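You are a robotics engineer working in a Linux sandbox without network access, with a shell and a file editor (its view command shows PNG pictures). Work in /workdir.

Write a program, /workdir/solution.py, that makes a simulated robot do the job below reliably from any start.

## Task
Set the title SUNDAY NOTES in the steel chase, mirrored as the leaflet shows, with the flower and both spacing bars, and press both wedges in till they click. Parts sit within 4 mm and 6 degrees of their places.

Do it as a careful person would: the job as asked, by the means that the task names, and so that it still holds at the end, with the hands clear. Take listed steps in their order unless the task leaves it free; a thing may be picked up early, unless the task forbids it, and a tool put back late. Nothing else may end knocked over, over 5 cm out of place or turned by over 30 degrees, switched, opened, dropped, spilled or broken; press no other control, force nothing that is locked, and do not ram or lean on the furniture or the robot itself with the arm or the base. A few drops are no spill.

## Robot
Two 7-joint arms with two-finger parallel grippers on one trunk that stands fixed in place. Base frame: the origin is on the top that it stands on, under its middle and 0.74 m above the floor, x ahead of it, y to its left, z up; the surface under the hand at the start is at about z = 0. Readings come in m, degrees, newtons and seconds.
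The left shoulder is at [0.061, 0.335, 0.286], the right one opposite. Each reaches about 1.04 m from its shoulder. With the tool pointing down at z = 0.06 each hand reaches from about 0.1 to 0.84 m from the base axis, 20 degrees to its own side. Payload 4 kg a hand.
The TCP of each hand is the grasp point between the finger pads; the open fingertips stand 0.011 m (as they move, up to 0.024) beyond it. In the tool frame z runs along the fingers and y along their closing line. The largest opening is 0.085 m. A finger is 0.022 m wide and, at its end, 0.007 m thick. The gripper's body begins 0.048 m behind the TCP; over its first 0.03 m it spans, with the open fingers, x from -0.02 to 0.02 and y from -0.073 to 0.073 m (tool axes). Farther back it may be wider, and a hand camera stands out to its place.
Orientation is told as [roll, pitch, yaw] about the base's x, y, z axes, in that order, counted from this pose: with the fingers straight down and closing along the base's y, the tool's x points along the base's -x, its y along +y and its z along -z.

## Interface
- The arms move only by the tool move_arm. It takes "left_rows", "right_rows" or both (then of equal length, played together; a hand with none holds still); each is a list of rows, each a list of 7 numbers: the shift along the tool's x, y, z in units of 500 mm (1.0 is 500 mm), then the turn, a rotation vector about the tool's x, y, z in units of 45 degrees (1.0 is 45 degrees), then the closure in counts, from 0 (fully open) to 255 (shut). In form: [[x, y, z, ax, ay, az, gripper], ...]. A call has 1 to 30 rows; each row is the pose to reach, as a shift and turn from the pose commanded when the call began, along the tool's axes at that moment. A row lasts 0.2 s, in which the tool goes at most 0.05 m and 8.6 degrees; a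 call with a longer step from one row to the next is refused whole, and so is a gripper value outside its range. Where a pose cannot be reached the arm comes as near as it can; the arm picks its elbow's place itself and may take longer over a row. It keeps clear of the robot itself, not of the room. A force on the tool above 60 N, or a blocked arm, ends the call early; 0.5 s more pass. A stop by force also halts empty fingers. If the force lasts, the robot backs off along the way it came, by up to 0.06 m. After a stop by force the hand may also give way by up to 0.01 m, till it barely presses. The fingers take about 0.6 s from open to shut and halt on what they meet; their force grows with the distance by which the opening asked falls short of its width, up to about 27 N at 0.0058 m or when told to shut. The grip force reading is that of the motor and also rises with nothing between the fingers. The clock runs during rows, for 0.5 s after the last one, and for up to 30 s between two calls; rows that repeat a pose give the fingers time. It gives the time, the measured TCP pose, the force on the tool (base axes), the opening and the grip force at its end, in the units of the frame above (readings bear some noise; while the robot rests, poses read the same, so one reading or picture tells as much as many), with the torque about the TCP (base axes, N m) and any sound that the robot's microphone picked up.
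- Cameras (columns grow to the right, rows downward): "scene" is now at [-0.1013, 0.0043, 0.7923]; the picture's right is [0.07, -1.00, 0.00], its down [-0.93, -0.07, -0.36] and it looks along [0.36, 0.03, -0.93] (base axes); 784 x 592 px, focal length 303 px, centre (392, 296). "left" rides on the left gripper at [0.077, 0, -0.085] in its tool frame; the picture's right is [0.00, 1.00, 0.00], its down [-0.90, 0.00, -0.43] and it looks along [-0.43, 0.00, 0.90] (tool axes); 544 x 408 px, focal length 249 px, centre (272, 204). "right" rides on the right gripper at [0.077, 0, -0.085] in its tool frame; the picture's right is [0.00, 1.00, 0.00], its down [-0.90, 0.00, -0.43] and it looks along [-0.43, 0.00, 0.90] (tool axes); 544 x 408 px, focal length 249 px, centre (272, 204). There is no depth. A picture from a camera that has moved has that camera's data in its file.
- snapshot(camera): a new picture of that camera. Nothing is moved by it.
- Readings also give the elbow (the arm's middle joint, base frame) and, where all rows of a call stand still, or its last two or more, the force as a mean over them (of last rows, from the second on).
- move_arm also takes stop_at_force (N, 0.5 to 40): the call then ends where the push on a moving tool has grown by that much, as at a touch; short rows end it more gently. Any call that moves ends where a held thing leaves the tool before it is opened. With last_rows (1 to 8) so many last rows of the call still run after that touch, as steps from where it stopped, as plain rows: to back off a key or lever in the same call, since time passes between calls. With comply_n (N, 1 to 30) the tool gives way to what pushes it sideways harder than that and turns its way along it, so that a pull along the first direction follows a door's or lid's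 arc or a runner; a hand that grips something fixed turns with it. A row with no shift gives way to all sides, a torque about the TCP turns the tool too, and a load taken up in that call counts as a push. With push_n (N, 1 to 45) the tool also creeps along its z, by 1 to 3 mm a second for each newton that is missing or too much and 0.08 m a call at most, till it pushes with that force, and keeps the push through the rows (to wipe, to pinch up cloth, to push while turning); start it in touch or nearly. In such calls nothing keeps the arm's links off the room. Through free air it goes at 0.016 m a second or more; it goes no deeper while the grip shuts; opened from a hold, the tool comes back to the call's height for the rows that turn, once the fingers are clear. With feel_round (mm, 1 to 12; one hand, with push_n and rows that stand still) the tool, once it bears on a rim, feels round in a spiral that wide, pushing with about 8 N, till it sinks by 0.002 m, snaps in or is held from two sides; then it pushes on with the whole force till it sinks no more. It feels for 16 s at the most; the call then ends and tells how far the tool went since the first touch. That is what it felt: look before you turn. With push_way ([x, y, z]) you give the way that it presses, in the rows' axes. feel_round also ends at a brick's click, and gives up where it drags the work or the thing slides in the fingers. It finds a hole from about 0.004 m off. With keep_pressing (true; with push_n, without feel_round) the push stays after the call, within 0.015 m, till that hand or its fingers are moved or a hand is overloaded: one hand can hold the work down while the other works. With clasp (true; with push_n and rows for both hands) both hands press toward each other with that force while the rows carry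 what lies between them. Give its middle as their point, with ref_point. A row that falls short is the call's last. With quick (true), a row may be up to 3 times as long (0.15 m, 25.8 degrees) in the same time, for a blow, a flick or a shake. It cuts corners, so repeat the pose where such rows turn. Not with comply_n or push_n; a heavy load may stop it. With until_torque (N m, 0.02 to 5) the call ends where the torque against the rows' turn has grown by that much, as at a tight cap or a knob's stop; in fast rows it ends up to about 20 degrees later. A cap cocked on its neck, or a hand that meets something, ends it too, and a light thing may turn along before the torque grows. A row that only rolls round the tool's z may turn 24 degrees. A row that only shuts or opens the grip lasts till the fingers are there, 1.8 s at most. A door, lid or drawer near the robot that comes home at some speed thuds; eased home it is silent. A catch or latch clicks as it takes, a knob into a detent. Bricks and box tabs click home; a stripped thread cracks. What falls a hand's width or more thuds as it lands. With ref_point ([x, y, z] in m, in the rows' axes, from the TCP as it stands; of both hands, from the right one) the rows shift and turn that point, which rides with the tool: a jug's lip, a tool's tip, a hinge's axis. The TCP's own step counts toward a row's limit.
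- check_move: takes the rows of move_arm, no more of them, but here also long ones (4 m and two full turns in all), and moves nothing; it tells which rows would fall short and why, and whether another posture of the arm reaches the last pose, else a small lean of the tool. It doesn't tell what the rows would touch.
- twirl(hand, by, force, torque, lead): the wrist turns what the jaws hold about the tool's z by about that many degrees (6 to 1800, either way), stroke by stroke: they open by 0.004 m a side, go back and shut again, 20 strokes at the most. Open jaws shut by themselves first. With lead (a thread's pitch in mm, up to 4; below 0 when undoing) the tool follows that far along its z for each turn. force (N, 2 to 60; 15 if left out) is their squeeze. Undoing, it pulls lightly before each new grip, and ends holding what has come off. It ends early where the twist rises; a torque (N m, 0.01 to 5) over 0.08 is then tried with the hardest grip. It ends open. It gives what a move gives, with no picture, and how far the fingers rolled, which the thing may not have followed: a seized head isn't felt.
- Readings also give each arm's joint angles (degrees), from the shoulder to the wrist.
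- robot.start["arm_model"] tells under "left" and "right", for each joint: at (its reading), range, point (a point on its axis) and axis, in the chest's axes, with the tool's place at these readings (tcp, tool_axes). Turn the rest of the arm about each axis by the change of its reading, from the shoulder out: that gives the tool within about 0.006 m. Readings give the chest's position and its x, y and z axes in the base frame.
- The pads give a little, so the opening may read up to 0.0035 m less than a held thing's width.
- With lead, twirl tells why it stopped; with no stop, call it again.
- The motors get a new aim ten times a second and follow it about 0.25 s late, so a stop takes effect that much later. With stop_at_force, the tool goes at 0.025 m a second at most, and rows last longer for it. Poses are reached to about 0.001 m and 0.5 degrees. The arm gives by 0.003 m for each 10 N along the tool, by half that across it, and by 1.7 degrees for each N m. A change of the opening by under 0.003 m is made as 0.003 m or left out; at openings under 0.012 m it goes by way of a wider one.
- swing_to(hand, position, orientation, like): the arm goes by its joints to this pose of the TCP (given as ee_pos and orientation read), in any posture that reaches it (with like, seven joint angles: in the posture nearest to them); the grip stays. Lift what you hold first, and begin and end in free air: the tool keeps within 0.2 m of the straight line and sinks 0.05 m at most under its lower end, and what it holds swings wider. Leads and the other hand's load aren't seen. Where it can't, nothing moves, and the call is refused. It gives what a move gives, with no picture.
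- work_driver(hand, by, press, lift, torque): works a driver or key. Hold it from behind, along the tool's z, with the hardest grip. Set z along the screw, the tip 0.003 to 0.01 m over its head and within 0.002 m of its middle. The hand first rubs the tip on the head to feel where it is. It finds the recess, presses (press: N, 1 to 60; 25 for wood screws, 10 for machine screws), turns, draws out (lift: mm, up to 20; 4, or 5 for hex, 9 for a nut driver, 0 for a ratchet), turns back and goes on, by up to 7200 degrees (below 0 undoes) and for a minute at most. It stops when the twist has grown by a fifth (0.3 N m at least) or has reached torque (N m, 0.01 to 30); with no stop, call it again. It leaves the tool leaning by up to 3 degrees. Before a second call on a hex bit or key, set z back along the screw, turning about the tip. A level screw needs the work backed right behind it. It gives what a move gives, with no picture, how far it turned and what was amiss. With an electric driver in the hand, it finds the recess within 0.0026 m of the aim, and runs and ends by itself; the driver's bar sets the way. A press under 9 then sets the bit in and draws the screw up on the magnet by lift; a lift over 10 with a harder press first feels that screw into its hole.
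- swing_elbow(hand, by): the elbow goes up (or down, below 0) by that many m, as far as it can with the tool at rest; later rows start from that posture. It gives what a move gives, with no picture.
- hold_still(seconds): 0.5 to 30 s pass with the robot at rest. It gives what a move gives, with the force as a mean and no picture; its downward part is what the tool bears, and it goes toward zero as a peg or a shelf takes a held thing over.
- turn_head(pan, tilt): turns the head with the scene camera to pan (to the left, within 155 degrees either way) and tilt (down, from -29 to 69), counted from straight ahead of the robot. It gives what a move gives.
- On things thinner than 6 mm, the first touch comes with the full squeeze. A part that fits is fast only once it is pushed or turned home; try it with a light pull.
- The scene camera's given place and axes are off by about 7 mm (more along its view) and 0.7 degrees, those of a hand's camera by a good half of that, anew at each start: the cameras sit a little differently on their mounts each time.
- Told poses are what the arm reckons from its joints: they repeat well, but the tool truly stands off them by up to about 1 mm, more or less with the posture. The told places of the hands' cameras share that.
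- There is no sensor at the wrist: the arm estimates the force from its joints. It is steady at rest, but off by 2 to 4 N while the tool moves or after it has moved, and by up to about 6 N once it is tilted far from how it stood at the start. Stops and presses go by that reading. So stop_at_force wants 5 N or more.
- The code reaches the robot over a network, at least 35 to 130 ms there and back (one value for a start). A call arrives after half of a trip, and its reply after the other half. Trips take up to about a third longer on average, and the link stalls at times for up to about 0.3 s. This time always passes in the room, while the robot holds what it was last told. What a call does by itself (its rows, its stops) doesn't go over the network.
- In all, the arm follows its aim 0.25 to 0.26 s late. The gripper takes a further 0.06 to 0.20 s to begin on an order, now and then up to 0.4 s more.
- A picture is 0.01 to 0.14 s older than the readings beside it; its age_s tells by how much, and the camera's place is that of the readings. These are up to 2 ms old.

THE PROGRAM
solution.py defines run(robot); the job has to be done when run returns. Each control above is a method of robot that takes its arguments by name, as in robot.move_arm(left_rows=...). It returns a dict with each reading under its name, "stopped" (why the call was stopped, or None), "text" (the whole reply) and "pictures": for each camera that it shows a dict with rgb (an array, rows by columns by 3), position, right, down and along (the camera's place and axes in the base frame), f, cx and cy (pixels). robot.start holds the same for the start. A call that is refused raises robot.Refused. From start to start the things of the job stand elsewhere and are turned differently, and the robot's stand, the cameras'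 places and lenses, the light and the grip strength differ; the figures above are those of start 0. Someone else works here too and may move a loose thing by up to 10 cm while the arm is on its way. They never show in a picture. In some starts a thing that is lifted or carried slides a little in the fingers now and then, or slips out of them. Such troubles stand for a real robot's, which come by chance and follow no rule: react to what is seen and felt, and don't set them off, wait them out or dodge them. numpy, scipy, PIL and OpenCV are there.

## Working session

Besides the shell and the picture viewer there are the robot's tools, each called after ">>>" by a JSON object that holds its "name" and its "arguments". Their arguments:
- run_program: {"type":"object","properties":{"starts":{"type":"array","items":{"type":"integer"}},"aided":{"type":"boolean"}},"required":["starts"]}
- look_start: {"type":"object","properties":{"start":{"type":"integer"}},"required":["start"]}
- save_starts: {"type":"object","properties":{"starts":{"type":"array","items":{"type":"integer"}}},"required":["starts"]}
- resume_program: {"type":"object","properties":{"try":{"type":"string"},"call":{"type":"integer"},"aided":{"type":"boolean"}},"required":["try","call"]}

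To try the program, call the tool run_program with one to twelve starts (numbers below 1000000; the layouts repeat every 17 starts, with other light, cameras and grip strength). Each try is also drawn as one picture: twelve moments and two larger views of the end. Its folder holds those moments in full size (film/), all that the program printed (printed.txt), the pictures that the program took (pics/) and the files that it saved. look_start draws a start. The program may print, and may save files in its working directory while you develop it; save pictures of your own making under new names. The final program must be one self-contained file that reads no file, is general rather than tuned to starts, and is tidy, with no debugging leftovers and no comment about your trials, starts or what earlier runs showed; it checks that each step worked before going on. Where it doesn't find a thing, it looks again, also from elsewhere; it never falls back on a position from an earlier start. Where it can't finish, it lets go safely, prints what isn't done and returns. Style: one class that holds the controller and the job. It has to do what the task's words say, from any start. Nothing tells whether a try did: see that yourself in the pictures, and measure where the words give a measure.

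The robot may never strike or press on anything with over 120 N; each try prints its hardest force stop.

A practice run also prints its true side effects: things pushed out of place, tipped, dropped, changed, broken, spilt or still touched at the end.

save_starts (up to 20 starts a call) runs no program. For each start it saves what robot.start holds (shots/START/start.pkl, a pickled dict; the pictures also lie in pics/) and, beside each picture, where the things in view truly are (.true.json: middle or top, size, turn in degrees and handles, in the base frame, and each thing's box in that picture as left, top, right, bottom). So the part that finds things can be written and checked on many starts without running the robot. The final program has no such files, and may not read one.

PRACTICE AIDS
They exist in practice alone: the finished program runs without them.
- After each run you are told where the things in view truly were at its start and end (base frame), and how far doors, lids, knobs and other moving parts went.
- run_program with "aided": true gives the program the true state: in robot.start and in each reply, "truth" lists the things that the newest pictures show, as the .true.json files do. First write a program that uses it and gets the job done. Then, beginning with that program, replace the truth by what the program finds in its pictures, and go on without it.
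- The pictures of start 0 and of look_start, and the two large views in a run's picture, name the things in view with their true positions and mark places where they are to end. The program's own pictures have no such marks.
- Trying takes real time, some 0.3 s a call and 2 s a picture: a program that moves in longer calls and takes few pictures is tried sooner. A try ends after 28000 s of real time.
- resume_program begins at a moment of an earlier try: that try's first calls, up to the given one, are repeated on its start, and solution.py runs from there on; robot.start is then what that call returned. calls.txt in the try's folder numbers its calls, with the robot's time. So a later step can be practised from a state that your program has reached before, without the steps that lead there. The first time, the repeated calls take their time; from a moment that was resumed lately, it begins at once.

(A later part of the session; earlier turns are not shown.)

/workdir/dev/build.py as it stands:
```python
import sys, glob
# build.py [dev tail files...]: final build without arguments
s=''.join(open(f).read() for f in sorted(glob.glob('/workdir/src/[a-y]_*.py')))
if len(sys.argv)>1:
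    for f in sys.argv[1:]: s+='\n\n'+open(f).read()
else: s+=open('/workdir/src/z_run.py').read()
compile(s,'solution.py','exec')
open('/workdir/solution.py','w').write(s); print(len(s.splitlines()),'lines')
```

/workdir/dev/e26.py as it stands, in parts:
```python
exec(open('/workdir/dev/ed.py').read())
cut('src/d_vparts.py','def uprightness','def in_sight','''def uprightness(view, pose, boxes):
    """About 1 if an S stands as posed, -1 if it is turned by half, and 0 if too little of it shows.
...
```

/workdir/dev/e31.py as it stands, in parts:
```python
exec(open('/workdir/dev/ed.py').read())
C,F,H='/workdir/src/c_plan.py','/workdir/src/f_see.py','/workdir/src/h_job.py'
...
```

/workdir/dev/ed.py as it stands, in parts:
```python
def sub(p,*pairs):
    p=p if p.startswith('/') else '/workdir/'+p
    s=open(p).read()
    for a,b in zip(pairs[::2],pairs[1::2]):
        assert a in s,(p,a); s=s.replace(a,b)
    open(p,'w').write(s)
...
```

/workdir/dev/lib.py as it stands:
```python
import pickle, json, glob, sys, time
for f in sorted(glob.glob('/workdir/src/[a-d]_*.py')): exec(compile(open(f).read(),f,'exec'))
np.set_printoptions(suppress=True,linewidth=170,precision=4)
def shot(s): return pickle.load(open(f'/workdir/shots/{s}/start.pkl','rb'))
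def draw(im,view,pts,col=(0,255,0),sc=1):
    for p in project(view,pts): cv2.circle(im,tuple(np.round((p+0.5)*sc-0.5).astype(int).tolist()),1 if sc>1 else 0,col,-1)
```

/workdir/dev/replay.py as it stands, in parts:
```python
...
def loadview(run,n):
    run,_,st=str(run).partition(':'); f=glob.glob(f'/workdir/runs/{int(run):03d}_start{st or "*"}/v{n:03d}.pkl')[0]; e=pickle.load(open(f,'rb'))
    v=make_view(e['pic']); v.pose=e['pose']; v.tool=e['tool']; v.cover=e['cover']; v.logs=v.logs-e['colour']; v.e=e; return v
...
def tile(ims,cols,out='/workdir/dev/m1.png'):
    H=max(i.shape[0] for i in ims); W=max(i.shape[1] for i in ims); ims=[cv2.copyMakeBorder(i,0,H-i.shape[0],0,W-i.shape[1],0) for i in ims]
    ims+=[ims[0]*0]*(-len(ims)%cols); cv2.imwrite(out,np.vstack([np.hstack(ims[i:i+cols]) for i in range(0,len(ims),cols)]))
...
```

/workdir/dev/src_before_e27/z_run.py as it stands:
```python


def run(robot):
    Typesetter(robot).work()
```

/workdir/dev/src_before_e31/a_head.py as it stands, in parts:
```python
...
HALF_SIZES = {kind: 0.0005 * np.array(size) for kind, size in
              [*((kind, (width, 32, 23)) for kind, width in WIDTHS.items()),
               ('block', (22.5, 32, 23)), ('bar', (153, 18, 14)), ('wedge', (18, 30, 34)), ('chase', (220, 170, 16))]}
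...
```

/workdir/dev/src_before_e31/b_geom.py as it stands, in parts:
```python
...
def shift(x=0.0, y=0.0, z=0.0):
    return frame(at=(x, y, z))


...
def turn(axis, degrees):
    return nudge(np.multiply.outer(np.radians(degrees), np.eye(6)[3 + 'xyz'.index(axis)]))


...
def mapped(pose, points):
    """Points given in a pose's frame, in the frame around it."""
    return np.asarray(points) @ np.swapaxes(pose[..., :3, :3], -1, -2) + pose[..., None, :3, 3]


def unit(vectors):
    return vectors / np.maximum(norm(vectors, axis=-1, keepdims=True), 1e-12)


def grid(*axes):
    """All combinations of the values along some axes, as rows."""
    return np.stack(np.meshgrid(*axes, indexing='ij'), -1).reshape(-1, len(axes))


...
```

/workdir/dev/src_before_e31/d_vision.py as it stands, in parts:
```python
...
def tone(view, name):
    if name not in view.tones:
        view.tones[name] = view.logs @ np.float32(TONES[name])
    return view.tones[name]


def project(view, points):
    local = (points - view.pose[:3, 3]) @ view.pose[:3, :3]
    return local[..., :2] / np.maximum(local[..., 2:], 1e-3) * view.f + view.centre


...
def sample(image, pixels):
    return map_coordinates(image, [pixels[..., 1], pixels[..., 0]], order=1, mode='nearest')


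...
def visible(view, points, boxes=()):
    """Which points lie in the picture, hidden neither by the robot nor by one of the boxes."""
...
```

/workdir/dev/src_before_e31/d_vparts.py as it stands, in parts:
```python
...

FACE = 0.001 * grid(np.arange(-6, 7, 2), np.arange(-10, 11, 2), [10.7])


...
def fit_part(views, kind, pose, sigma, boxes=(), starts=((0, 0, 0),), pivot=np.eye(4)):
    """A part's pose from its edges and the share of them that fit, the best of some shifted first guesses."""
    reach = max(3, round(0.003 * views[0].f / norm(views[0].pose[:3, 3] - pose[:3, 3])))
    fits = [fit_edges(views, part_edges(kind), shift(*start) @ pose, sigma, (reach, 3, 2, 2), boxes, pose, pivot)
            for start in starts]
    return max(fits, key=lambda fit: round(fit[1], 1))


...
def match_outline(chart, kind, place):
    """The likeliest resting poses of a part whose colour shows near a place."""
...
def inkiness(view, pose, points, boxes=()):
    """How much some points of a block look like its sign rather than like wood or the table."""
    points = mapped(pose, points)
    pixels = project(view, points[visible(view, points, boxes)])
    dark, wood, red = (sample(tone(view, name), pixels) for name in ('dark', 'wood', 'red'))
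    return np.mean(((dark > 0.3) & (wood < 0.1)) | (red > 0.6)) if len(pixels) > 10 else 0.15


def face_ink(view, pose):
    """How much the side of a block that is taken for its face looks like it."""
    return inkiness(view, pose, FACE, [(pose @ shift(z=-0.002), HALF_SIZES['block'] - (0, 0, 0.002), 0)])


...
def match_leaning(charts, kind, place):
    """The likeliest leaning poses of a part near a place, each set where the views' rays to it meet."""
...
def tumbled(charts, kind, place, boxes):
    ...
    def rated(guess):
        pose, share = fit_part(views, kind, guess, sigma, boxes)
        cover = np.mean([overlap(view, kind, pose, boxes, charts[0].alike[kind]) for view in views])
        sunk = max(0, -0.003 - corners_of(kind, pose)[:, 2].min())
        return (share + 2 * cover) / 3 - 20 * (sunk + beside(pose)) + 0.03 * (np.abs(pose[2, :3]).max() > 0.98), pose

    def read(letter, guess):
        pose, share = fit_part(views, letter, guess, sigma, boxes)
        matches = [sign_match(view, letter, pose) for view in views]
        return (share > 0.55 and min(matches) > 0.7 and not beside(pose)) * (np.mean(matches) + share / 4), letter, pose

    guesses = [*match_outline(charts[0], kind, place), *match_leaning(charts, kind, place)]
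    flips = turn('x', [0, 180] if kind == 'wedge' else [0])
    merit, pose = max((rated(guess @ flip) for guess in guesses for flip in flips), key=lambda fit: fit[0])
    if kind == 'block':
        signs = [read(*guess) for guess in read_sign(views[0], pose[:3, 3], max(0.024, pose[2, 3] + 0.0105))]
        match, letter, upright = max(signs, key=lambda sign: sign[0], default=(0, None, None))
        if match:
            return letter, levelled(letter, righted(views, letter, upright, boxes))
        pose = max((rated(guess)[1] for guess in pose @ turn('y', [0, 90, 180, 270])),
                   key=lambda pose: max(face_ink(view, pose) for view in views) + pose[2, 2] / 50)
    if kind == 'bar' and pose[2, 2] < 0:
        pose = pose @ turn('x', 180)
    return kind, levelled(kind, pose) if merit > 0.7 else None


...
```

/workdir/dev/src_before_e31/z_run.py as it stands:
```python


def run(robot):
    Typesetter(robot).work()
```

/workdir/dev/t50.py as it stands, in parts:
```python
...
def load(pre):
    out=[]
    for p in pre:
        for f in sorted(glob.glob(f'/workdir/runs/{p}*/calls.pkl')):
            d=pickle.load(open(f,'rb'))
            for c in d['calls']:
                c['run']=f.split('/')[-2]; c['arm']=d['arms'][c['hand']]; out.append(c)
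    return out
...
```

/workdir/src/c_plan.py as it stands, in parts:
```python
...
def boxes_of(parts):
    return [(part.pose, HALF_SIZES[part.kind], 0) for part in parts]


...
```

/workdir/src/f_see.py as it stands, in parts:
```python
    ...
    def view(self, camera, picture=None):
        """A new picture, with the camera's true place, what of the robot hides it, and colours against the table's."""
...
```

```bash
cd /workdir && cat dev/t63.py | head -60; nproc
```

```text
exec(open('/workdir/dev/replay.py').read().split("if __name__")[0])
import re
def both(views,pose,boxes):
    out=[]
    for g in (pose,pose@turn('z',180)):
        p,s=fit_part(views,'N',g,looseness(g,0.002,0.03),boxes)
        out.append((np.mean([sign_match(v,'N',p) for v in views]),s))
    return np.array(out)
R=[]
for f in sorted(glob.glob('/workdir/runs/0[2-5]*/trace.txt')):
    run=f.split('/')[-2]; key=run.replace('_start',':')
    if int(run[:3])<26: continue
    L=open(f).read().splitlines()
    for i,l in enumerate(L):
        try:
            m=re.search(r'v(\d+) sits N True',l)
            if m:
                v=loadview(key,int(m[1])); e=v.e; k,slot=SLOTS[e['seated']]
                if k!='N': continue
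                seat=e['chase']@slot; boxes=boxes_of([Record(kind=k,pose=e['chase']@s) for k,s in SLOTS[:e['seated']]])
                p,s=fit_part([v],'N',seat,looseness(seat,0.002,0.03),boxes,grid((0,-0.0025),(0,-0.004),[0])@seat[:3,:3].T)
                R.append(('sits',key,int(m[1]),both([v],p,boxes)))
            m=re.search(r'taken True v(\d+)',l)
            if m and [x for x in L[max(0,i-6):i] if ' take ' in x][-1].split()[2]=='N':
                n=int(m[1]); vs=[loadview(key,n-1),loadview(key,n)]; e=vs[1].e
                at=np.array(re.search(r'\[(.*?)\]',l)[1].split(),float)*1e-3
                part=min(e['parts'],key=lambda p:norm(p.pose[:3,3]-at))
                if part.kind!='N' or not face_up(part): continue
                p,s=settled(vs,'N',frame(part.pose[:3,:3],at),[])
                R.append(('take',key,n,both(vs,p,[])))
            m=re.search(r'inspect v(\d+) (\d+)',l)
            if m:
                v=loadview(key,int(m[1])); e=v.e
                for idx in (2,7):
                    if idx<e['seated']:
                        seat=e['chase']@SLOTS[idx][1]; boxes=boxes_of([Record(kind=k,pose=e['chase']@s) for j,(k,s) in enumerate(SLOTS[:e['seated']]) if j!=idx])
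                        p,s=fit_part([v],'N',seat,looseness(seat,0.002,0.03),boxes,grid((0,-0.0025),(0,-0.004),[0])@seat[:3,:3].T)
                        if s>0.45 and sign_match(v,'N',p)>0.5: R.append(('inspect',key,int(m[1]),both([v],p,boxes)))
        except Exception as x: print('ERR',run,l[:40],repr(x)[:80])
pickle.dump(R,open('/tmp/nflip.pkl','wb'))
for t in ('take','sits','inspect'):
    a=np.array([r[3] for r in R if r[0]==t]); d=a[:,0]-a[:,1]; m=d[:,0]+d[:,1]/4
    print(t,len(a),'match',np.percentile(d[:,0],[0,1,5,50,100]),'share',np.percentile(d[:,1],[0,1,5,50,100]),'merit',np.percentile(m,[0,1,5,50,100]))
    print('  worst',[(r[1],r[2],r[3].round(2).tolist()) for r in sorted([r for r in R if r[0]==t],key=lambda r:(r[3][0]-r[3][1])@(1,.25))[:4]])
2
```

```bash
cd /workdir && cat > dev/t91.py <<'EOF'
exec(open('/workdir/dev/replay.py').read().split("if __name__")[0])
for n0 in (77,83,233):
    p=pickle.load(open(f'/workdir/runs/079_start42002/p{n0:03d}.pkl','rb'))
    vs=[loadview('79:42002',n) for n in p['views']]
    e=loadview('79:42002',p['views'][-1]+1).e
    part=min(e['parts'],key=lambda q:norm(q.pose[:3,3]-p['truth']['centre']))
    sigma=np.array([0.005]*3+[0.2]*3)
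    print(n0,p['truth']['tilt'])
    for a in (0,90,180,270):
        pose,share=fit_part(vs,'block',part.pose@turn('y',a),sigma,[])
        out=[]
        for v in vs:
            pts=mapped(pose,FACE); s=visible(v,pts,[(pose @ shift(z=-0.002), HALF_SIZES['block'] - (0, 0, 0.002), 0)])
            px=project(v,pts[s])
            d,w,r=(sample(tone(v,k),px) for k in ('dark','wood','red'))
            eye=unit((inv(pose)@v.pose)[:3,3])[2]
            out.append('%3d ink %.2f d %5.2f w %5.2f e %5.2f'%(s.sum(),face_ink(v,pose),np.median(d) if s.any() else 0,np.median(w) if s.any() else 0,eye))
        print(' ',a,np.round((inv(vs[0].e['chase'])@pose)[:3,2],1),'%.2f'%share,' | '.join(out))
EOF
python dev/t91.py
```

```text
77 90
  0 [0.5 0.9 0. ] 0.91  77 ink 1.00 d  0.64 w -0.18 e  0.09 |  77 ink 0.03 d  0.17 w  0.23 e -0.08 |  77 ink 0.14 d  0.32 w  0.32 e -0.08 |  77 ink 0.13 d  0.81 w  0.30 e  0.43
  90 [ 0. -0.  1.] 0.73  77 ink 0.00 d  0.12 w  0.44 e  0.99 |  77 ink 0.00 d -0.01 w  0.44 e  0.92 |  77 ink 0.00 d  0.25 w  0.56 e  0.97 |  77 ink 0.00 d  0.05 w  0.30 e  0.89
  180 [-0.5 -0.9 -0. ] 0.93  77 ink 0.12 d  0.17 w  0.25 e -0.10 |  77 ink 0.99 d  1.04 w -0.19 e  0.07 |  77 ink 1.00 d  1.19 w -0.28 e  0.07 |  11 ink 0.00 d  0.01 w  0.25 e -0.44
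  270 [-0.  0. -1.] 0.73   0 ink 0.15 d  0.00 w  0.00 e -0.99 |   0 ink 0.15 d  0.00 w  0.00 e -0.93 |   0 ink 0.15 d  0.00 w  0.00 e -0.97 |   0 ink 0.15 d  0.00 w  0.00 e -0.90
83 180
  0 [-0.9  0.5 -0. ] 0.89  77 ink 0.94 d  0.81 w  0.06 e  0.08 |  77 ink 0.00 d  0.17 w  0.43 e -0.08 |  77 ink 0.22 d  0.29 w  0.28 e -0.10 |  77 ink 0.00 d  0.98 w  0.46 e  0.42
  90 [-0. -0. -1.] 0.75   0 ink 0.15 d  0.00 w  0.00 e -0.99 |   0 ink 0.15 d  0.00 w  0.00 e -0.93 |   0 ink 0.15 d  0.00 w  0.00 e -0.97 |   0 ink 0.15 d  0.00 w  0.00 e -0.90
  180 [ 0.9 -0.5  0. ] 0.90  77 ink 0.00 d  0.00 w  0.24 e -0.09 |  77 ink 0.00 d  0.19 w -0.29 e  0.07 |  77 ink 0.00 d  0.15 w -0.17 e  0.08 |  11 ink 0.00 d  0.05 w  0.28 e -0.43
  270 [0. 0. 1.] 0.75  77 ink 0.00 d  0.05 w  0.44 e  0.99 |  77 ink 0.00 d  0.14 w  0.52 e  0.93 |  77 ink 0.00 d  0.01 w  0.40 e  0.97 |  77 ink 0.00 d  0.08 w  0.31 e  0.89
233 90
  0 [-0.5 -0.9 -0. ] 0.95  77 ink 0.17 d  0.08 w  0.24 e -0.12 |  77 ink 0.94 d  1.12 w -0.20 e  0.06 |  77 ink 1.00 d  1.22 w -0.26 e  0.06 |  11 ink 0.00 d -0.06 w  0.24 e -0.45
  90 [-0.  0. -1.] 0.75   0 ink 0.15 d  0.00 w  0.00 e -0.99 |   0 ink 0.15 d  0.00 w  0.00 e -0.92 |   0 ink 0.15 d  0.00 w  0.00 e -0.97 |   0 ink 0.15 d  0.00 w  0.00 e -0.89
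  180 [0.5 0.9 0. ] 0.94  77 ink 0.99 d  0.49 w -0.16 e  0.10 |  77 ink 0.19 d  0.25 w  0.19 e -0.07 |  77 ink 0.18 d  0.34 w  0.28 e -0.07 |  77 ink 0.14 d  0.75 w  0.30 e  0.44
  270 [ 0. -0.  1.] 0.75  77 ink 0.00 d -0.00 w  0.43 e  0.99 |  77 ink 0.00 d  0.08 w  0.44 e  0.92 |  77 ink 0.00 d  0.25 w  0.57 e  0.97 |  77 ink 0.00 d -0.01 w  0.30 e  0.89
```

```bash
cd /workdir && cat > dev/t92.py <<'EOF'
exec(open('/workdir/dev/replay.py').read().split("if __name__")[0])
half=int(sys.argv[1]); R=[]
fs=sorted(glob.glob('/workdir/runs/*/p[0-9][0-9][0-9].pkl'))
for f in fs[half::2]:
    run=f.split('/')[-2]; key=run.replace('_start',':')
    try:
        p=pickle.load(open(f,'rb')); t=p['truth']
        if not t or 'block' not in t['name'] or t['tilt']<60 or len(p['views'])<2: continue
        if key=='079:42002' and 95<p['views'][0]<230: continue
        vs=[loadview(key,n) for n in p['views']]
        e=loadview(key,p['views'][-1]+1).e
        part=min(e['parts'],key=lambda q:norm(q.pose[:3,3]-t['centre']))
        if part.kind!='block' or norm(part.pose[:3,3]-t['centre'])>0.008: continue
        sigma=np.array([0.005]*3+[0.2]*3)
        boxes=boxes_of(p['known'])
        C=[]
        for a in (0,90,180,270):
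            pose,share=fit_part(vs,'block',part.pose@turn('y',a),sigma,boxes)
            rows=[]
            for v in vs:
                pts=mapped(pose,FACE); s=visible(v,pts,[(pose @ shift(z=-0.002), HALF_SIZES['block'] - (0, 0, 0.002), 0)])
                rows.append((face_ink(v,pose),unit((inv(pose)@v.pose)[:3,3])[2],s.sum()))
            C.append(dict(pose=pose,share=share,rows=np.array(rows)))
        R.append(dict(key=key,views=p['views'],truth=t,C=C))
    except Exception as x: print('ERR',f,repr(x)[:80])
pickle.dump(R,open(f'/tmp/face{half}.pkl','wb')); print(len(R))
EOF
(OMP_NUM_THREADS=1 python dev/t92.py 0 & OMP_NUM_THREADS=1 python dev/t92.py 1; wait) 2>&1 | tail -12
```

```text
93
98
```

```bash
cd /workdir && cat > dev/t93.py <<'EOF'
exec(open('/workdir/dev/replay.py').read().split("if __name__")[0])
R=sum((pickle.load(open(f'/tmp/face{h}.pkl','rb')) for h in (0,1)),[])
def old(c): return c['rows'][:,0].max()+c['pose'][2,2]/50
def new(c):
    ink,e,n=c['rows'].T; w=np.maximum(e,0)
    return (w@ink+0.15*0.05)/(w.sum()+0.05)+c['pose'][2,2]/50
D=[]
for r in R:
    o=[old(c) for c in r['C']]; n=[new(c) for c in r['C']]
    i,j=np.argmax(o),np.argmax(n)
    down=r['truth']['tilt']>150
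    bad=lambda k:(r['C'][k]['pose'][2,2]<-0.7)!=down
    r['o'],r['n']=i,j
    if i!=j or bad(i) or bad(j):
        D.append(r); print(len(D)-1,r['key'],r['views'][0],r['truth']['name'][:9],r['truth']['tilt'],'old',i,'BAD' if bad(i) else '',np.round(o,2),'new',j,'BAD' if bad(j) else '',np.round(n,2),np.round([c['pose'][2,2] for c in r['C']],1))
pickle.dump(D,open('/tmp/faceD.pkl','wb'))
print(len(R),'down',sum(r['truth']['tilt']>150 for r in R))
m=[np.diff(np.sort([new(c) for c in r['C']])[-2:])[0] for r in R]; print('margin new',np.percentile(m,[0,2,5,10,25,50]))
m=[np.diff(np.sort([old(c) for c in r['C']])[-2:])[0] for r in R]; print('margin old',np.percentile(m,[0,2,5,10,25,50]))
EOF
python dev/t93.py
```

```text
0 024:20 137 letter s  90 old 0  [1.   0.13 0.99 0.02] new 2  [0.57 0.13 0.87 0.02] [-0. -1.  0.  1.]
1 025:21 99 letter o  90 old 0  [0.97 0.45 0.49 0.  ] new 1  [0.18 0.39 0.32 0.01] [-0. -0.  0.  0.]
2 025:23 39 letter d  180 old 0 BAD [ 0.73  0.13 -0.    0.02] new 0 BAD [0.17 0.13 0.03 0.02] [ 0. -1. -0.  1.]
3 025:25 45 letter a  180 old 0 BAD [0.15 0.02 0.   0.13] new 3  [0.04 0.02 0.01 0.13] [-0.1  1.   0.1 -1. ]
4 025:26 117 letter s  180 old 0 BAD [1.   0.02 0.16 0.13] new 0 BAD [0.72 0.02 0.13 0.13] [ 0.  1. -0. -1.]
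5 026:40 30 letter d  180 old 0 BAD [1.   0.13 0.29 0.02] new 0 BAD [0.34 0.13 0.26 0.02] [ 0. -1. -0.  1.]
6 026:40 84 letter s  180 old 0 BAD [0.56 0.02 0.4  0.13] new 0 BAD [0.48 0.02 0.08 0.13] [ 0.  1. -0. -1.]
7 030:57 26 letter d  90 old 0 BAD [0.13 0.04 0.02 0.03] new 1  [0.13 0.15 0.02 0.04] [-1. -0.  1.  0.]
8 042:91 29 letter d  90 old 0 BAD [ 0.13  0.    0.02 -0.  ] new 3  [0.13 0.03 0.02 0.15] [-1.  0.  1. -0.]
9 067:8470 12 letter s  90 old 0  [1.   0.02 1.   0.13] new 2  [0.84 0.02 0.92 0.13] [ 0.  1. -0. -1.]
10 072:41010 32 letter d  180 old 0 BAD [0.97 0.13 0.44 0.02] new 2 BAD [0.24 0.13 0.39 0.02] [ 0. -1. -0.  1.]
11 078:860427 15 letter d  90 old 0  [1.   0.13 1.   0.02] new 2  [0.19 0.13 0.71 0.02] [-0. -1. -0.  1.]
12 079:42001 55 letter a  180 old 0 BAD [0.15 0.02 0.   0.13] new 3  [0.06 0.02 0.01 0.13] [-0.1  1.   0.1 -1. ]
13 079:42002 56 letter d  90 old 0  [1.   0.02 1.   0.13] new 2  [0.28 0.02 0.77 0.13] [ 0.  1. -0. -1.]
14 079:42002 68 letter d  180 old 0 BAD [1.   0.13 0.31 0.02] new 2 BAD [0.14 0.13 0.16 0.02] [-0. -1.  0.  1.]
15 079:42002 83 letter d  180 old 0 BAD [0.93 0.13 0.   0.02] new 0 BAD [0.15 0.13 0.04 0.02] [-0. -1.  0.  1.]
16 079:42002 95 letter d  180 old 0 BAD [0.7  0.13 0.   0.02] new 1  [0.11 0.13 0.03 0.02] [-0. -1.  0.  1.]
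17 079:42002 394 flower bl 90 old 1 BAD [0.13 0.13 0.09 0.02] new 1 BAD [0.02 0.13 0.1  0.02] [-0. -1.  0.  1.]
18 079:42005 112 letter y  90 old 0  [1.   0.13 0.67 0.02] new 2  [0.42 0.13 0.62 0.02] [ 0. -1. -0.  1.]
19 079:42005 170 letter s  90 old 0  [0.59 0.29 0.2  0.13] new 1  [0.22 0.23 0.1  0.13] [ 0.   1.  -0.1 -1. ]
20 024:20 52 letter y  180 old 1 BAD [0.13 0.26 0.02 0.15] new 0  [0.13 0.07 0.02 0.07] [-1.   0.1  1.  -0. ]
21 024:20 195 letter e  180 old 2 BAD [0.77 0.02 1.   0.13] new 2 BAD [0.61 0.02 0.78 0.13] [ 0.  1. -0. -1.]
22 024:22 105 letter e  90 old 0  [0.95 0.13 0.86 0.02] new 2  [0.38 0.13 0.55 0.02] [ 0.1 -1.  -0.1  1. ]
23 024:31 56 letter y  180 old 1 BAD [0.13 0.31 0.02 0.  ] new 1 BAD [0.13 0.27 0.02 0.03] [-1.   0.1  1.   0. ]
24 024:31 138 letter e  180 old 0 BAD [0.99 0.02 0.88 0.13] new 2 BAD [0.4  0.02 0.69 0.13] [-0.1  1.   0.1 -1. ]
25 025:19 6 letter s  90 old 0  [0.95 0.   0.29 0.75] new 2  [0.16 0.01 0.26 0.15] [-0.1  0.   0.  -0. ]
26 025:23 31 letter d  90 old 0 BAD [ 0.13 -0.    0.02  0.  ] new 1  [0.13 0.15 0.02 0.02] [-1.  -0.1  1.   0.1]
27 025:25 52 letter a  90 old 0  [1.   0.13 0.99 0.02] new 2  [0.42 0.13 0.81 0.02] [ 0. -1. -0.  1.]
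28 025:25 64 letter a  90 old 0  [0.95 0.13 0.93 0.02] new 2  [0.43 0.13 0.83 0.02] [ 0. -1. -0.  1.]
29 025:25 77 letter a  90 old 0  [0.98 0.13 0.95 0.02] new 2  [0.42 0.13 0.78 0.02] [ 0.1 -1.  -0.1  1. ]
30 025:25 89 letter a  90 old 2  [1.   0.02 1.   0.13] new 0  [0.83 0.02 0.24 0.13] [-0.  1.  0. -1.]
31 026:40 26 letter d  90 old 0 BAD [0.13 0.05 0.02 0.03] new 1  [0.13 0.15 0.02 0.05] [-1. -0.  1.  0.]
32 026:40 90 letter s  180 old 0 BAD [0.94 0.13 0.25 0.02] new 2 BAD [0.23 0.13 0.23 0.02] [-0.2 -1.  -0.   1. ]
33 030:57 30 letter d  180 old 0 BAD [0.96 0.13 0.31 0.02] new 0 BAD [0.33 0.13 0.28 0.02] [ 0. -1. -0.  1.]
34 034:66 80 letter s  180 old 0 BAD [0.93 0.13 0.22 0.02] new 0 BAD [0.61 0.13 0.02 0.02] [ 0.2 -1.  -0.2  1. ]
35 042:91 33 letter d  180 old 0 BAD [0.79 0.13 0.25 0.02] new 0 BAD [0.24 0.13 0.23 0.02] [-0. -1. -0.  1.]
36 067:8470 18 letter s  180 old 0 BAD [1.   0.13 0.13 0.02] new 0 BAD [0.67 0.13 0.01 0.02] [ 0.1 -1.  -0.   1. ]
37 072:41010 28 letter d  90 old 0 BAD [ 0.13  0.    0.02 -0.  ] new 3  [0.13 0.02 0.02 0.15] [-1.   0.1  1.  -0. ]
38 078:860427 21 letter d  180 old 0 BAD [1.   0.13 0.31 0.02] new 2 BAD [0.24 0.13 0.28 0.02] [ 0. -1. -0.  1.]
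39 079:42002 40 letter s  90 old 0  [1.   0.93 0.91 0.75] new 1  [0.43 0.83 0.21 0.66] [ 0.  -0.1 -0.   0.1]
40 079:42002 77 letter d  90 old 0  [1.   0.02 1.   0.13] new 2  [0.26 0.02 0.76 0.13] [ 0.  1. -0. -1.]
41 079:42002 89 letter d  90 old 0  [1.   0.02 1.   0.13] new 2  [0.29 0.02 0.75 0.13] [ 0.  1. -0. -1.]
42 079:42002 324 letter t  180 old 0  [ 0.13  0.    0.02 -0.  ] new 3 BAD [0.13 0.01 0.02 0.15] [-1.   0.1  1.  -0. ]
43 079:42002 365 letter s  180 old 0 BAD [0.96 0.13 0.56 0.02] new 0 BAD [0.84 0.13 0.06 0.02] [ 0.2 -1.  -0.2  1. ]
44 079:42002 400 flower bl 180 old 0 BAD [0.14 0.13 0.01 0.02] new 0 BAD [0.14 0.13 0.01 0.02] [-0.3 -1.   0.4  1. ]
45 079:42003 70 letter d  180 old 0 BAD [0.87 0.13 0.12 0.02] new 0 BAD [0.36 0.13 0.11 0.02] [-0. -1.  0.  1.]
46 079:42004 107 letter s  180 old 0 BAD [0.42 0.02 0.04 0.13] new 3  [0.11 0.02 0.03 0.13] [ 0.  1. -0. -1.]
47 079:42005 105 letter y  180 old 0 BAD [0.15 0.02 0.01 0.13] new 0 BAD [0.15 0.02 0.01 0.13] [-0.1  1.   0.1 -1. ]
48 079:42006 53 letter d  180 old 0 BAD [ 0.25  0.02 -0.    0.13] new 3  [0.11 0.02 0.11 0.13] [ 0.  1. -0. -1.]
191 down 45
margin new [0.004  0.0116 0.016  0.0197 0.0968 0.4324]
margin old [0.0002 0.0007 0.0116 0.0185 0.11   0.4405]
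```

```bash
cd /workdir && cat > dev/t94.py <<'EOF'
exec(open('/workdir/dev/replay.py').read().split("if __name__")[0])
D=pickle.load(open('/tmp/faceD.pkl','rb')); ims=[]
for i in map(int,sys.argv[1:]):
    r=D[i]; vs=[loadview(r['key'],n) for n in r['views']]; vs+=[None]*(4-len(vs))
    for v in vs[:4]:
        if v is None: ims.append(np.zeros((160,160,3),np.uint8)); continue
        sc=2; im=cv2.resize(v.e['pic']['rgb'][...,::-1].copy(),None,fx=sc,fy=sc,interpolation=cv2.INTER_CUBIC)
        im=np.clip(im*(120/np.median(im)),0,255).astype(np.uint8)
        for k,col in ((r['o'],(0,0,255)),(r['n'],(0,255,0))):
            p=r['C'][k]['pose']; a,b=((project(v,mapped(p,[(0,0,0.017),(0,0,0.024)]))+0.5)*sc).astype(int)
            if abs(p[2,2])<0.7: cv2.line(im,a.tolist(),b.tolist(),col,2)
        c=project(v,np.array([r['truth']['centre']]))[0]
        im=cv2.getRectSubPix(im,(160,160),tuple((c*sc).tolist())); cv2.putText(im,str(i),(3,14),0,0.5,(0,255,255)); ims.append(im)
tile(ims,8)
EOF
python dev/t94.py 0 1 7 8 9 11 17 18 19 22 25 26 27 30 37 39
```

```text
(no output)
```

View /workdir/dev/m1.png

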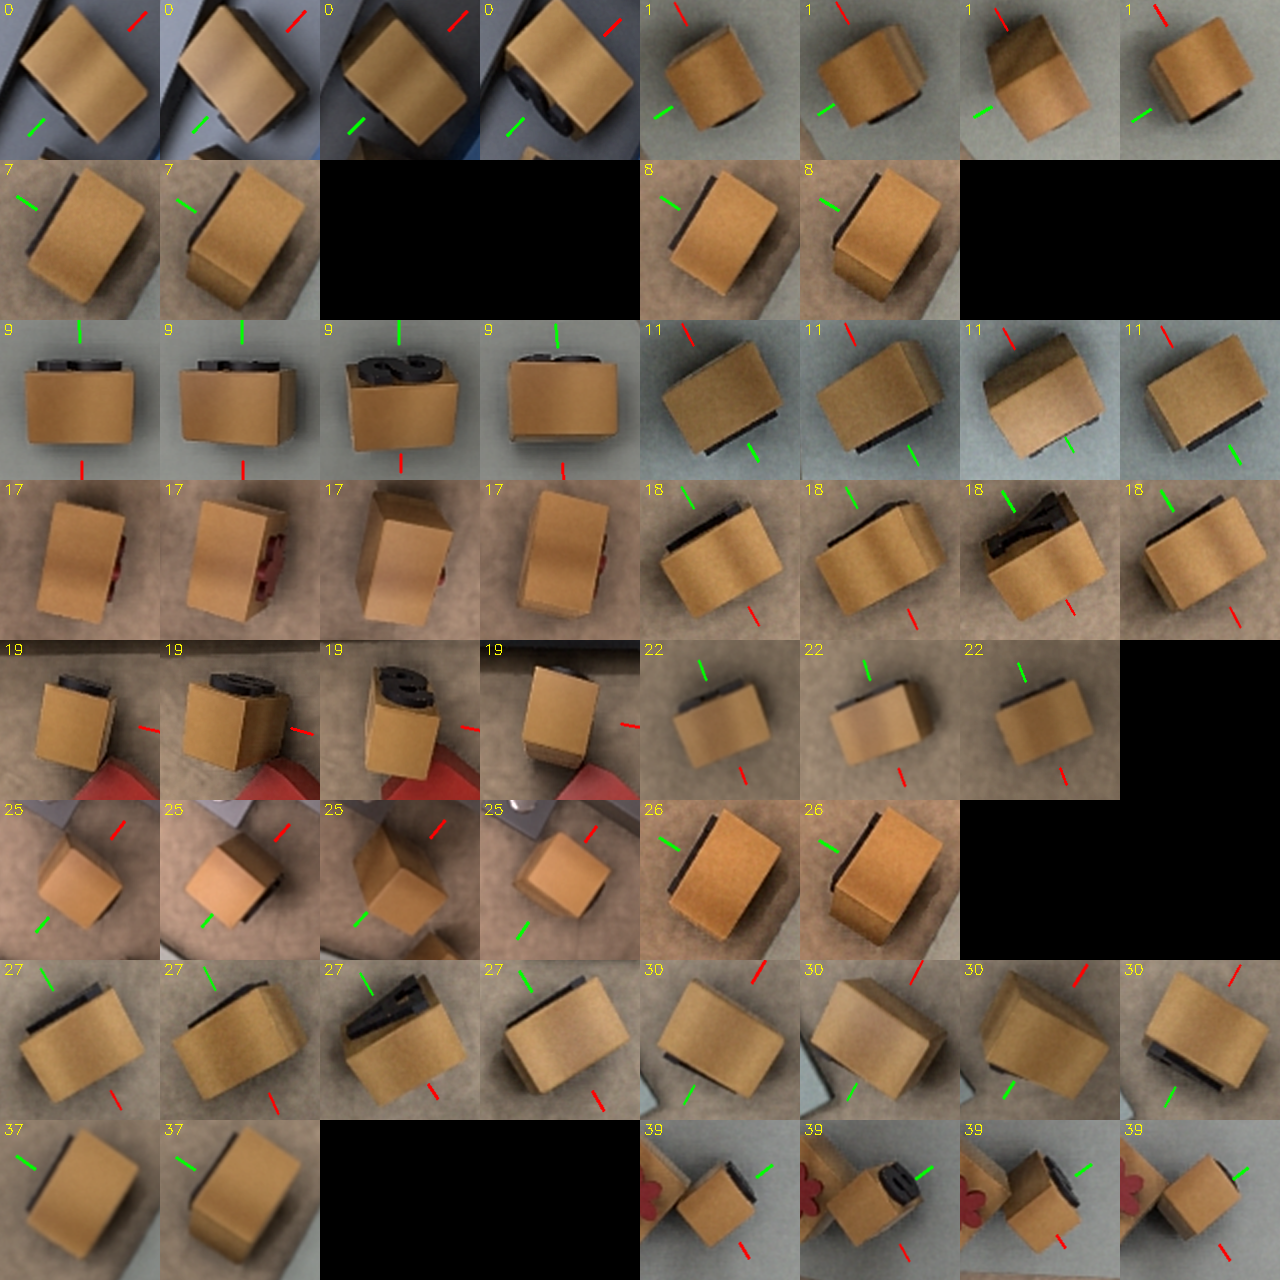

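```bash
cd /workdir && cp -r src dev/src_before_e32 && cat dev/ed.py && cat > dev/e32.py <<'EOF'
exec(open('/workdir/dev/ed.py').read())
sub('d_vparts.py','''    guesses = [*match_outline(charts[0], kind, place), *match_leaning(charts, kind, place)]
''','''    def inked(pose):
        """A view counts as much as it faces the side in question: seen edge on, a shadow beside it passes for ink."""
        inks = [UNSEEN_INK, *(face_ink(view, pose) for view in views)]
        weights = [0.05, *(max(0, unit((inv(pose) @ view.pose)[:3, 3])[2]) for view in views)]
        return np.average(inks, weights=weights) + pose[2, 2] / 50

    guesses = [*match_outline(charts[0], kind, place), *match_leaning(charts, kind, place)]
''')
sub('d_vparts.py','''        pose = max((rated(guess)[1] for guess in pose @ turn('y', [0, 90, 180, 270])),
                   key=lambda pose: max(face_ink(view, pose) for view in views) + pose[2, 2] / 50)
''','''        pose = max((rated(guess)[1] for guess in pose @ turn('y', [0, 90, 180, 270])), key=inked)
''')
sub('d_vparts.py','''if len(pixels) > 10 else 0.15''','''if len(pixels) > 10 else UNSEEN_INK''')
sub('d_vparts.py','''FACE = 0.001 * grid(np.arange(-6, 7, 2), np.arange(-10, 11, 2), [10.7])
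''','''FACE, UNSEEN_INK = 0.001 * grid(np.arange(-6, 7, 2), np.arange(-10, 11, 2), [10.7]), 0.15
''')
EOF
python dev/e32.py; diff -r dev/src_before_e32 src; cat dev/t26.py | head -40
```

```text
def sub(p,*pairs):
    p=p if p.startswith('/') else '/workdir/'+p
    s=open(p).read()
    for a,b in zip(pairs[::2],pairs[1::2]):
        assert a in s,(p,a); s=s.replace(a,b)
    open(p,'w').write(s)
def cut(p,start,end,new):
    p=p if p.startswith('/') else '/workdir/'+p; s=open(p).read(); a=s.index(start); b=s.index(end,a) if end else len(s); open(p,'w').write(s[:a]+new+s[b:])
exec(open('/workdir/dev/t25.py').read().split("if __name__=='__main__':\n    A")[0])
_f=fit_part; _o=overlap; L=[]
def fit_part(views,kind,pose,*a,**k):
    r=_f(views,kind,pose,*a,**k); L.append([kind,pose,*r,[]]); return r
def overlap(*a):
    r=_o(*a); L[-1][-1].append(r); return r
for a in sys.argv[1:]:
    r,st,v=a.split(':'); L.clear(); print(one('/workdir/runs/%03d_start%s/p%03d.pkl'%(int(r),st,int(v)))[1])
    for k,g,p,s,c in sorted(L,key=lambda l:-l[3]-2*np.mean(l[4] or [1]))[:5]: print('   ',k,'guess',np.round(g[2,:3],2),'z %.1f'%(1e3*g[2,3]),'fit',np.round(p[2,:3],2),'z %.1f low %.1f share %.2f'%(1e3*p[2,3],1e3*corners_of(k,p)[:,2].min(),s),np.round(c,2))Traceback (most recent call last):
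  File "/workdir/dev/e32.py", line 2, in <module>
    sub('d_vparts.py','''    guesses = [*match_outline(charts[0], kind, place), *match_leaning(charts, kind, place)]
    ~~~^^^^^^^^^^^^^^^^^^^^^^^^^^^^^^^^^^^^^^^^^^^^^^^^^^^^^^^^^^^^^^^^^^^^^^^^^^^^^^^^^^^^^^^^^^^^^^^^^^^^^^^^^^^^^
    ''','''    def inked(pose):
    ^^^^^^^^^^^^^^^^^^^^^^^^^^^
    ...<5 lines>...
        guesses = [*match_outline(charts[0], kind, place), *match_leaning(charts, kind, place)]
        ^^^^^^^^^^^^^^^^^^^^^^^^^^^^^^^^^^^^^^^^^^^^^^^^^^^^^^^^^^^^^^^^^^^^^^^^^^^^^^^^^^^^^^^
    ''')
    ^^^^
  File "<string>", line 3, in sub
FileNotFoundError: [Errno 2] No such file or directory: '/workdir/d_vparts.py'
```

```bash
cd /workdir && sed -i "s#sub('d_vparts.py'#sub('src/d_vparts.py'#" dev/e32.py && python dev/e32.py; diff -r dev/src_before_e32 src; cat dev/t25.py | head -40
```

```text
diff -r dev/src_before_e32/d_vparts.py src/d_vparts.py
5c5
< FACE = 0.001 * grid(np.arange(-6, 7, 2), np.arange(-10, 11, 2), [10.7])
---
> FACE, UNSEEN_INK = 0.001 * grid(np.arange(-6, 7, 2), np.arange(-10, 11, 2), [10.7]), 0.15
205c205
<     return np.mean(((dark > 0.3) & (wood < 0.1)) | (red > 0.6)) if len(pixels) > 10 else 0.15
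---
>     return np.mean(((dark > 0.3) & (wood < 0.1)) | (red > 0.6)) if len(pixels) > 10 else UNSEEN_INK
307a308,313
>     def inked(pose):
>         """A view counts as much as it faces the side in question: seen edge on, a shadow beside it passes for ink."""
>         inks = [UNSEEN_INK, *(face_ink(view, pose) for view in views)]
>         weights = [0.05, *(max(0, unit((inv(pose) @ view.pose)[:3, 3])[2]) for view in views)]
>         return np.average(inks, weights=weights) + pose[2, 2] / 50
> 
316,317c322
<         pose = max((rated(guess)[1] for guess in pose @ turn('y', [0, 90, 180, 270])),
<                    key=lambda pose: max(face_ink(view, pose) for view in views) + pose[2, 2] / 50)
---
>         pose = max((rated(guess)[1] for guess in pose @ turn('y', [0, 90, 180, 270])), key=inked)
# t25.py [RUN:START:V ...] : the all-round solver on saved cases
exec(open('/workdir/dev/replay.py').read())
from multiprocessing import Pool
TN={'letter %s block'%k.lower():k for k in WIDTHS}; TN.update({'flower block':'*','spacing bar':'bar','locking wedge':'wedge'})
middle, half = np.add(OUTSIDE, POCKET) / 2, np.subtract(OUTSIDE, POCKET) / 2
def one(f):
    e=pickle.load(open(f,'rb')); run=f.split('/')[-2].replace('_start',':'); V=[loadview(run,n) for n in e['views']]; ch=V[0].e['chase']; tr=e['truth']
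    known=[Record(kind=k,pose=ch@s) for k,s in SLOTS[:V[0].e['seated']]]+e['known']
    rim=[(ch@shift(s*middle[0],0,RIM/2),(half[0],OUTSIDE[1],RIM/2),0) for s in (-1,1)]+[(ch@shift(0,s*middle[1],RIM/2),(OUTSIDE[0],half[1],RIM/2),0) for s in (-1,1)]
    kind=e['kind'] if e['kind'] in RESTING_SIDES else 'block'; P=e['pose'][:3,3]
    k,p=tumbled([make_chart(v,ch,[],known) for v in V],kind,P,boxes_of(known)+rim) if len(V)>1 else (kind,None)
    tilt=p is not None and np.degrees(np.arccos(p[2,2].clip(-1,1))); name='%s:%d'%(run,e['views'][0])
    if tr and norm(tr['centre']-P)>0.05: tr=None
    dt=tr and p is not None and (abs(tilt-tr['tilt']) if k!='bar' else min(abs(tilt-tr['tilt']),abs(180-tilt-tr['tilt'])))
    bad=p is None or bool(tr and (norm(tr['centre']-p[:3,3])>0.0025 or dt>7))
    s='%s n%d %s->%s '%(name,len(V),e['kind'],k)+('NONE' if p is None else 'tilt %.0f'%tilt)+(' true %s tilt %.0f'%(TN[tr['name']],tr['tilt'])+('' if p is None else ' err %.1f'%(1e3*norm(tr['centre']-p[:3,3]))) if tr else '')
    ims=[crop(v,[(k,p)] if p is not None else [],P if p is None else p[:3,3],*([99,1] if kind=='bar' else [33,3])) for v in V]
    ims=[np.uint8(255*(im/255)**0.8) for im in ims]; cv2.putText(ims[0],name,(3,14),0,0.5,(0,255,255))
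    return bad,s,ims+[ims[0]*0]*(4-len(ims))
if __name__=='__main__':
    A=sys.argv[1:]; F=[]
    for a in A:
        r,st,v=(a.split(':')+['*','*'])[:3]; F+=sorted(glob.glob('/workdir/runs/%03d_start%s/p%s.pkl'%(int(r),st,v if v=='*' else '%03d'%int(v))))
    R=Pool(8).map(one,F); show=[r for r in R if r[0] or len(F)<=12]
    for r in show: print(r[1])
    print(len(R),'cases,',sum(r[0] for r in R),'bad')
    if show: tile([im for r in show[:14] for im in r[2]],8)
```

```bash
cd /workdir && python dev/t25.py 79:42002:77 79:42002:83 79:42002:56 78:860427:15 79:42002:40 && python dev/build.py && awk 'length>120' solution.py | wc -l && python -m pyflakes solution.py; wc -l solution.py; cp solution.py dev/final_candidate6.py; grep -n -i "trial\|start [0-9]\|debug\|run [0-9]\|earlier" solution.py | head
```

```text
079:42002:77 n4 block->block tilt 90 true D tilt 90 err 1.1
079:42002:83 n4 block->block tilt 90 true D tilt 180 err 1.0
079:42002:56 n4 block->block tilt 90 true D tilt 90 err 1.1
078:860427:15 n4 block->block tilt 90 true D tilt 90 err 1.2
079:42002:40 n4 block->block tilt 90 true S tilt 90 err 2.8
5 cases, 2 bad
2151 lines
0
2151 solution.py
python3.13: No module named pyflakes
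```

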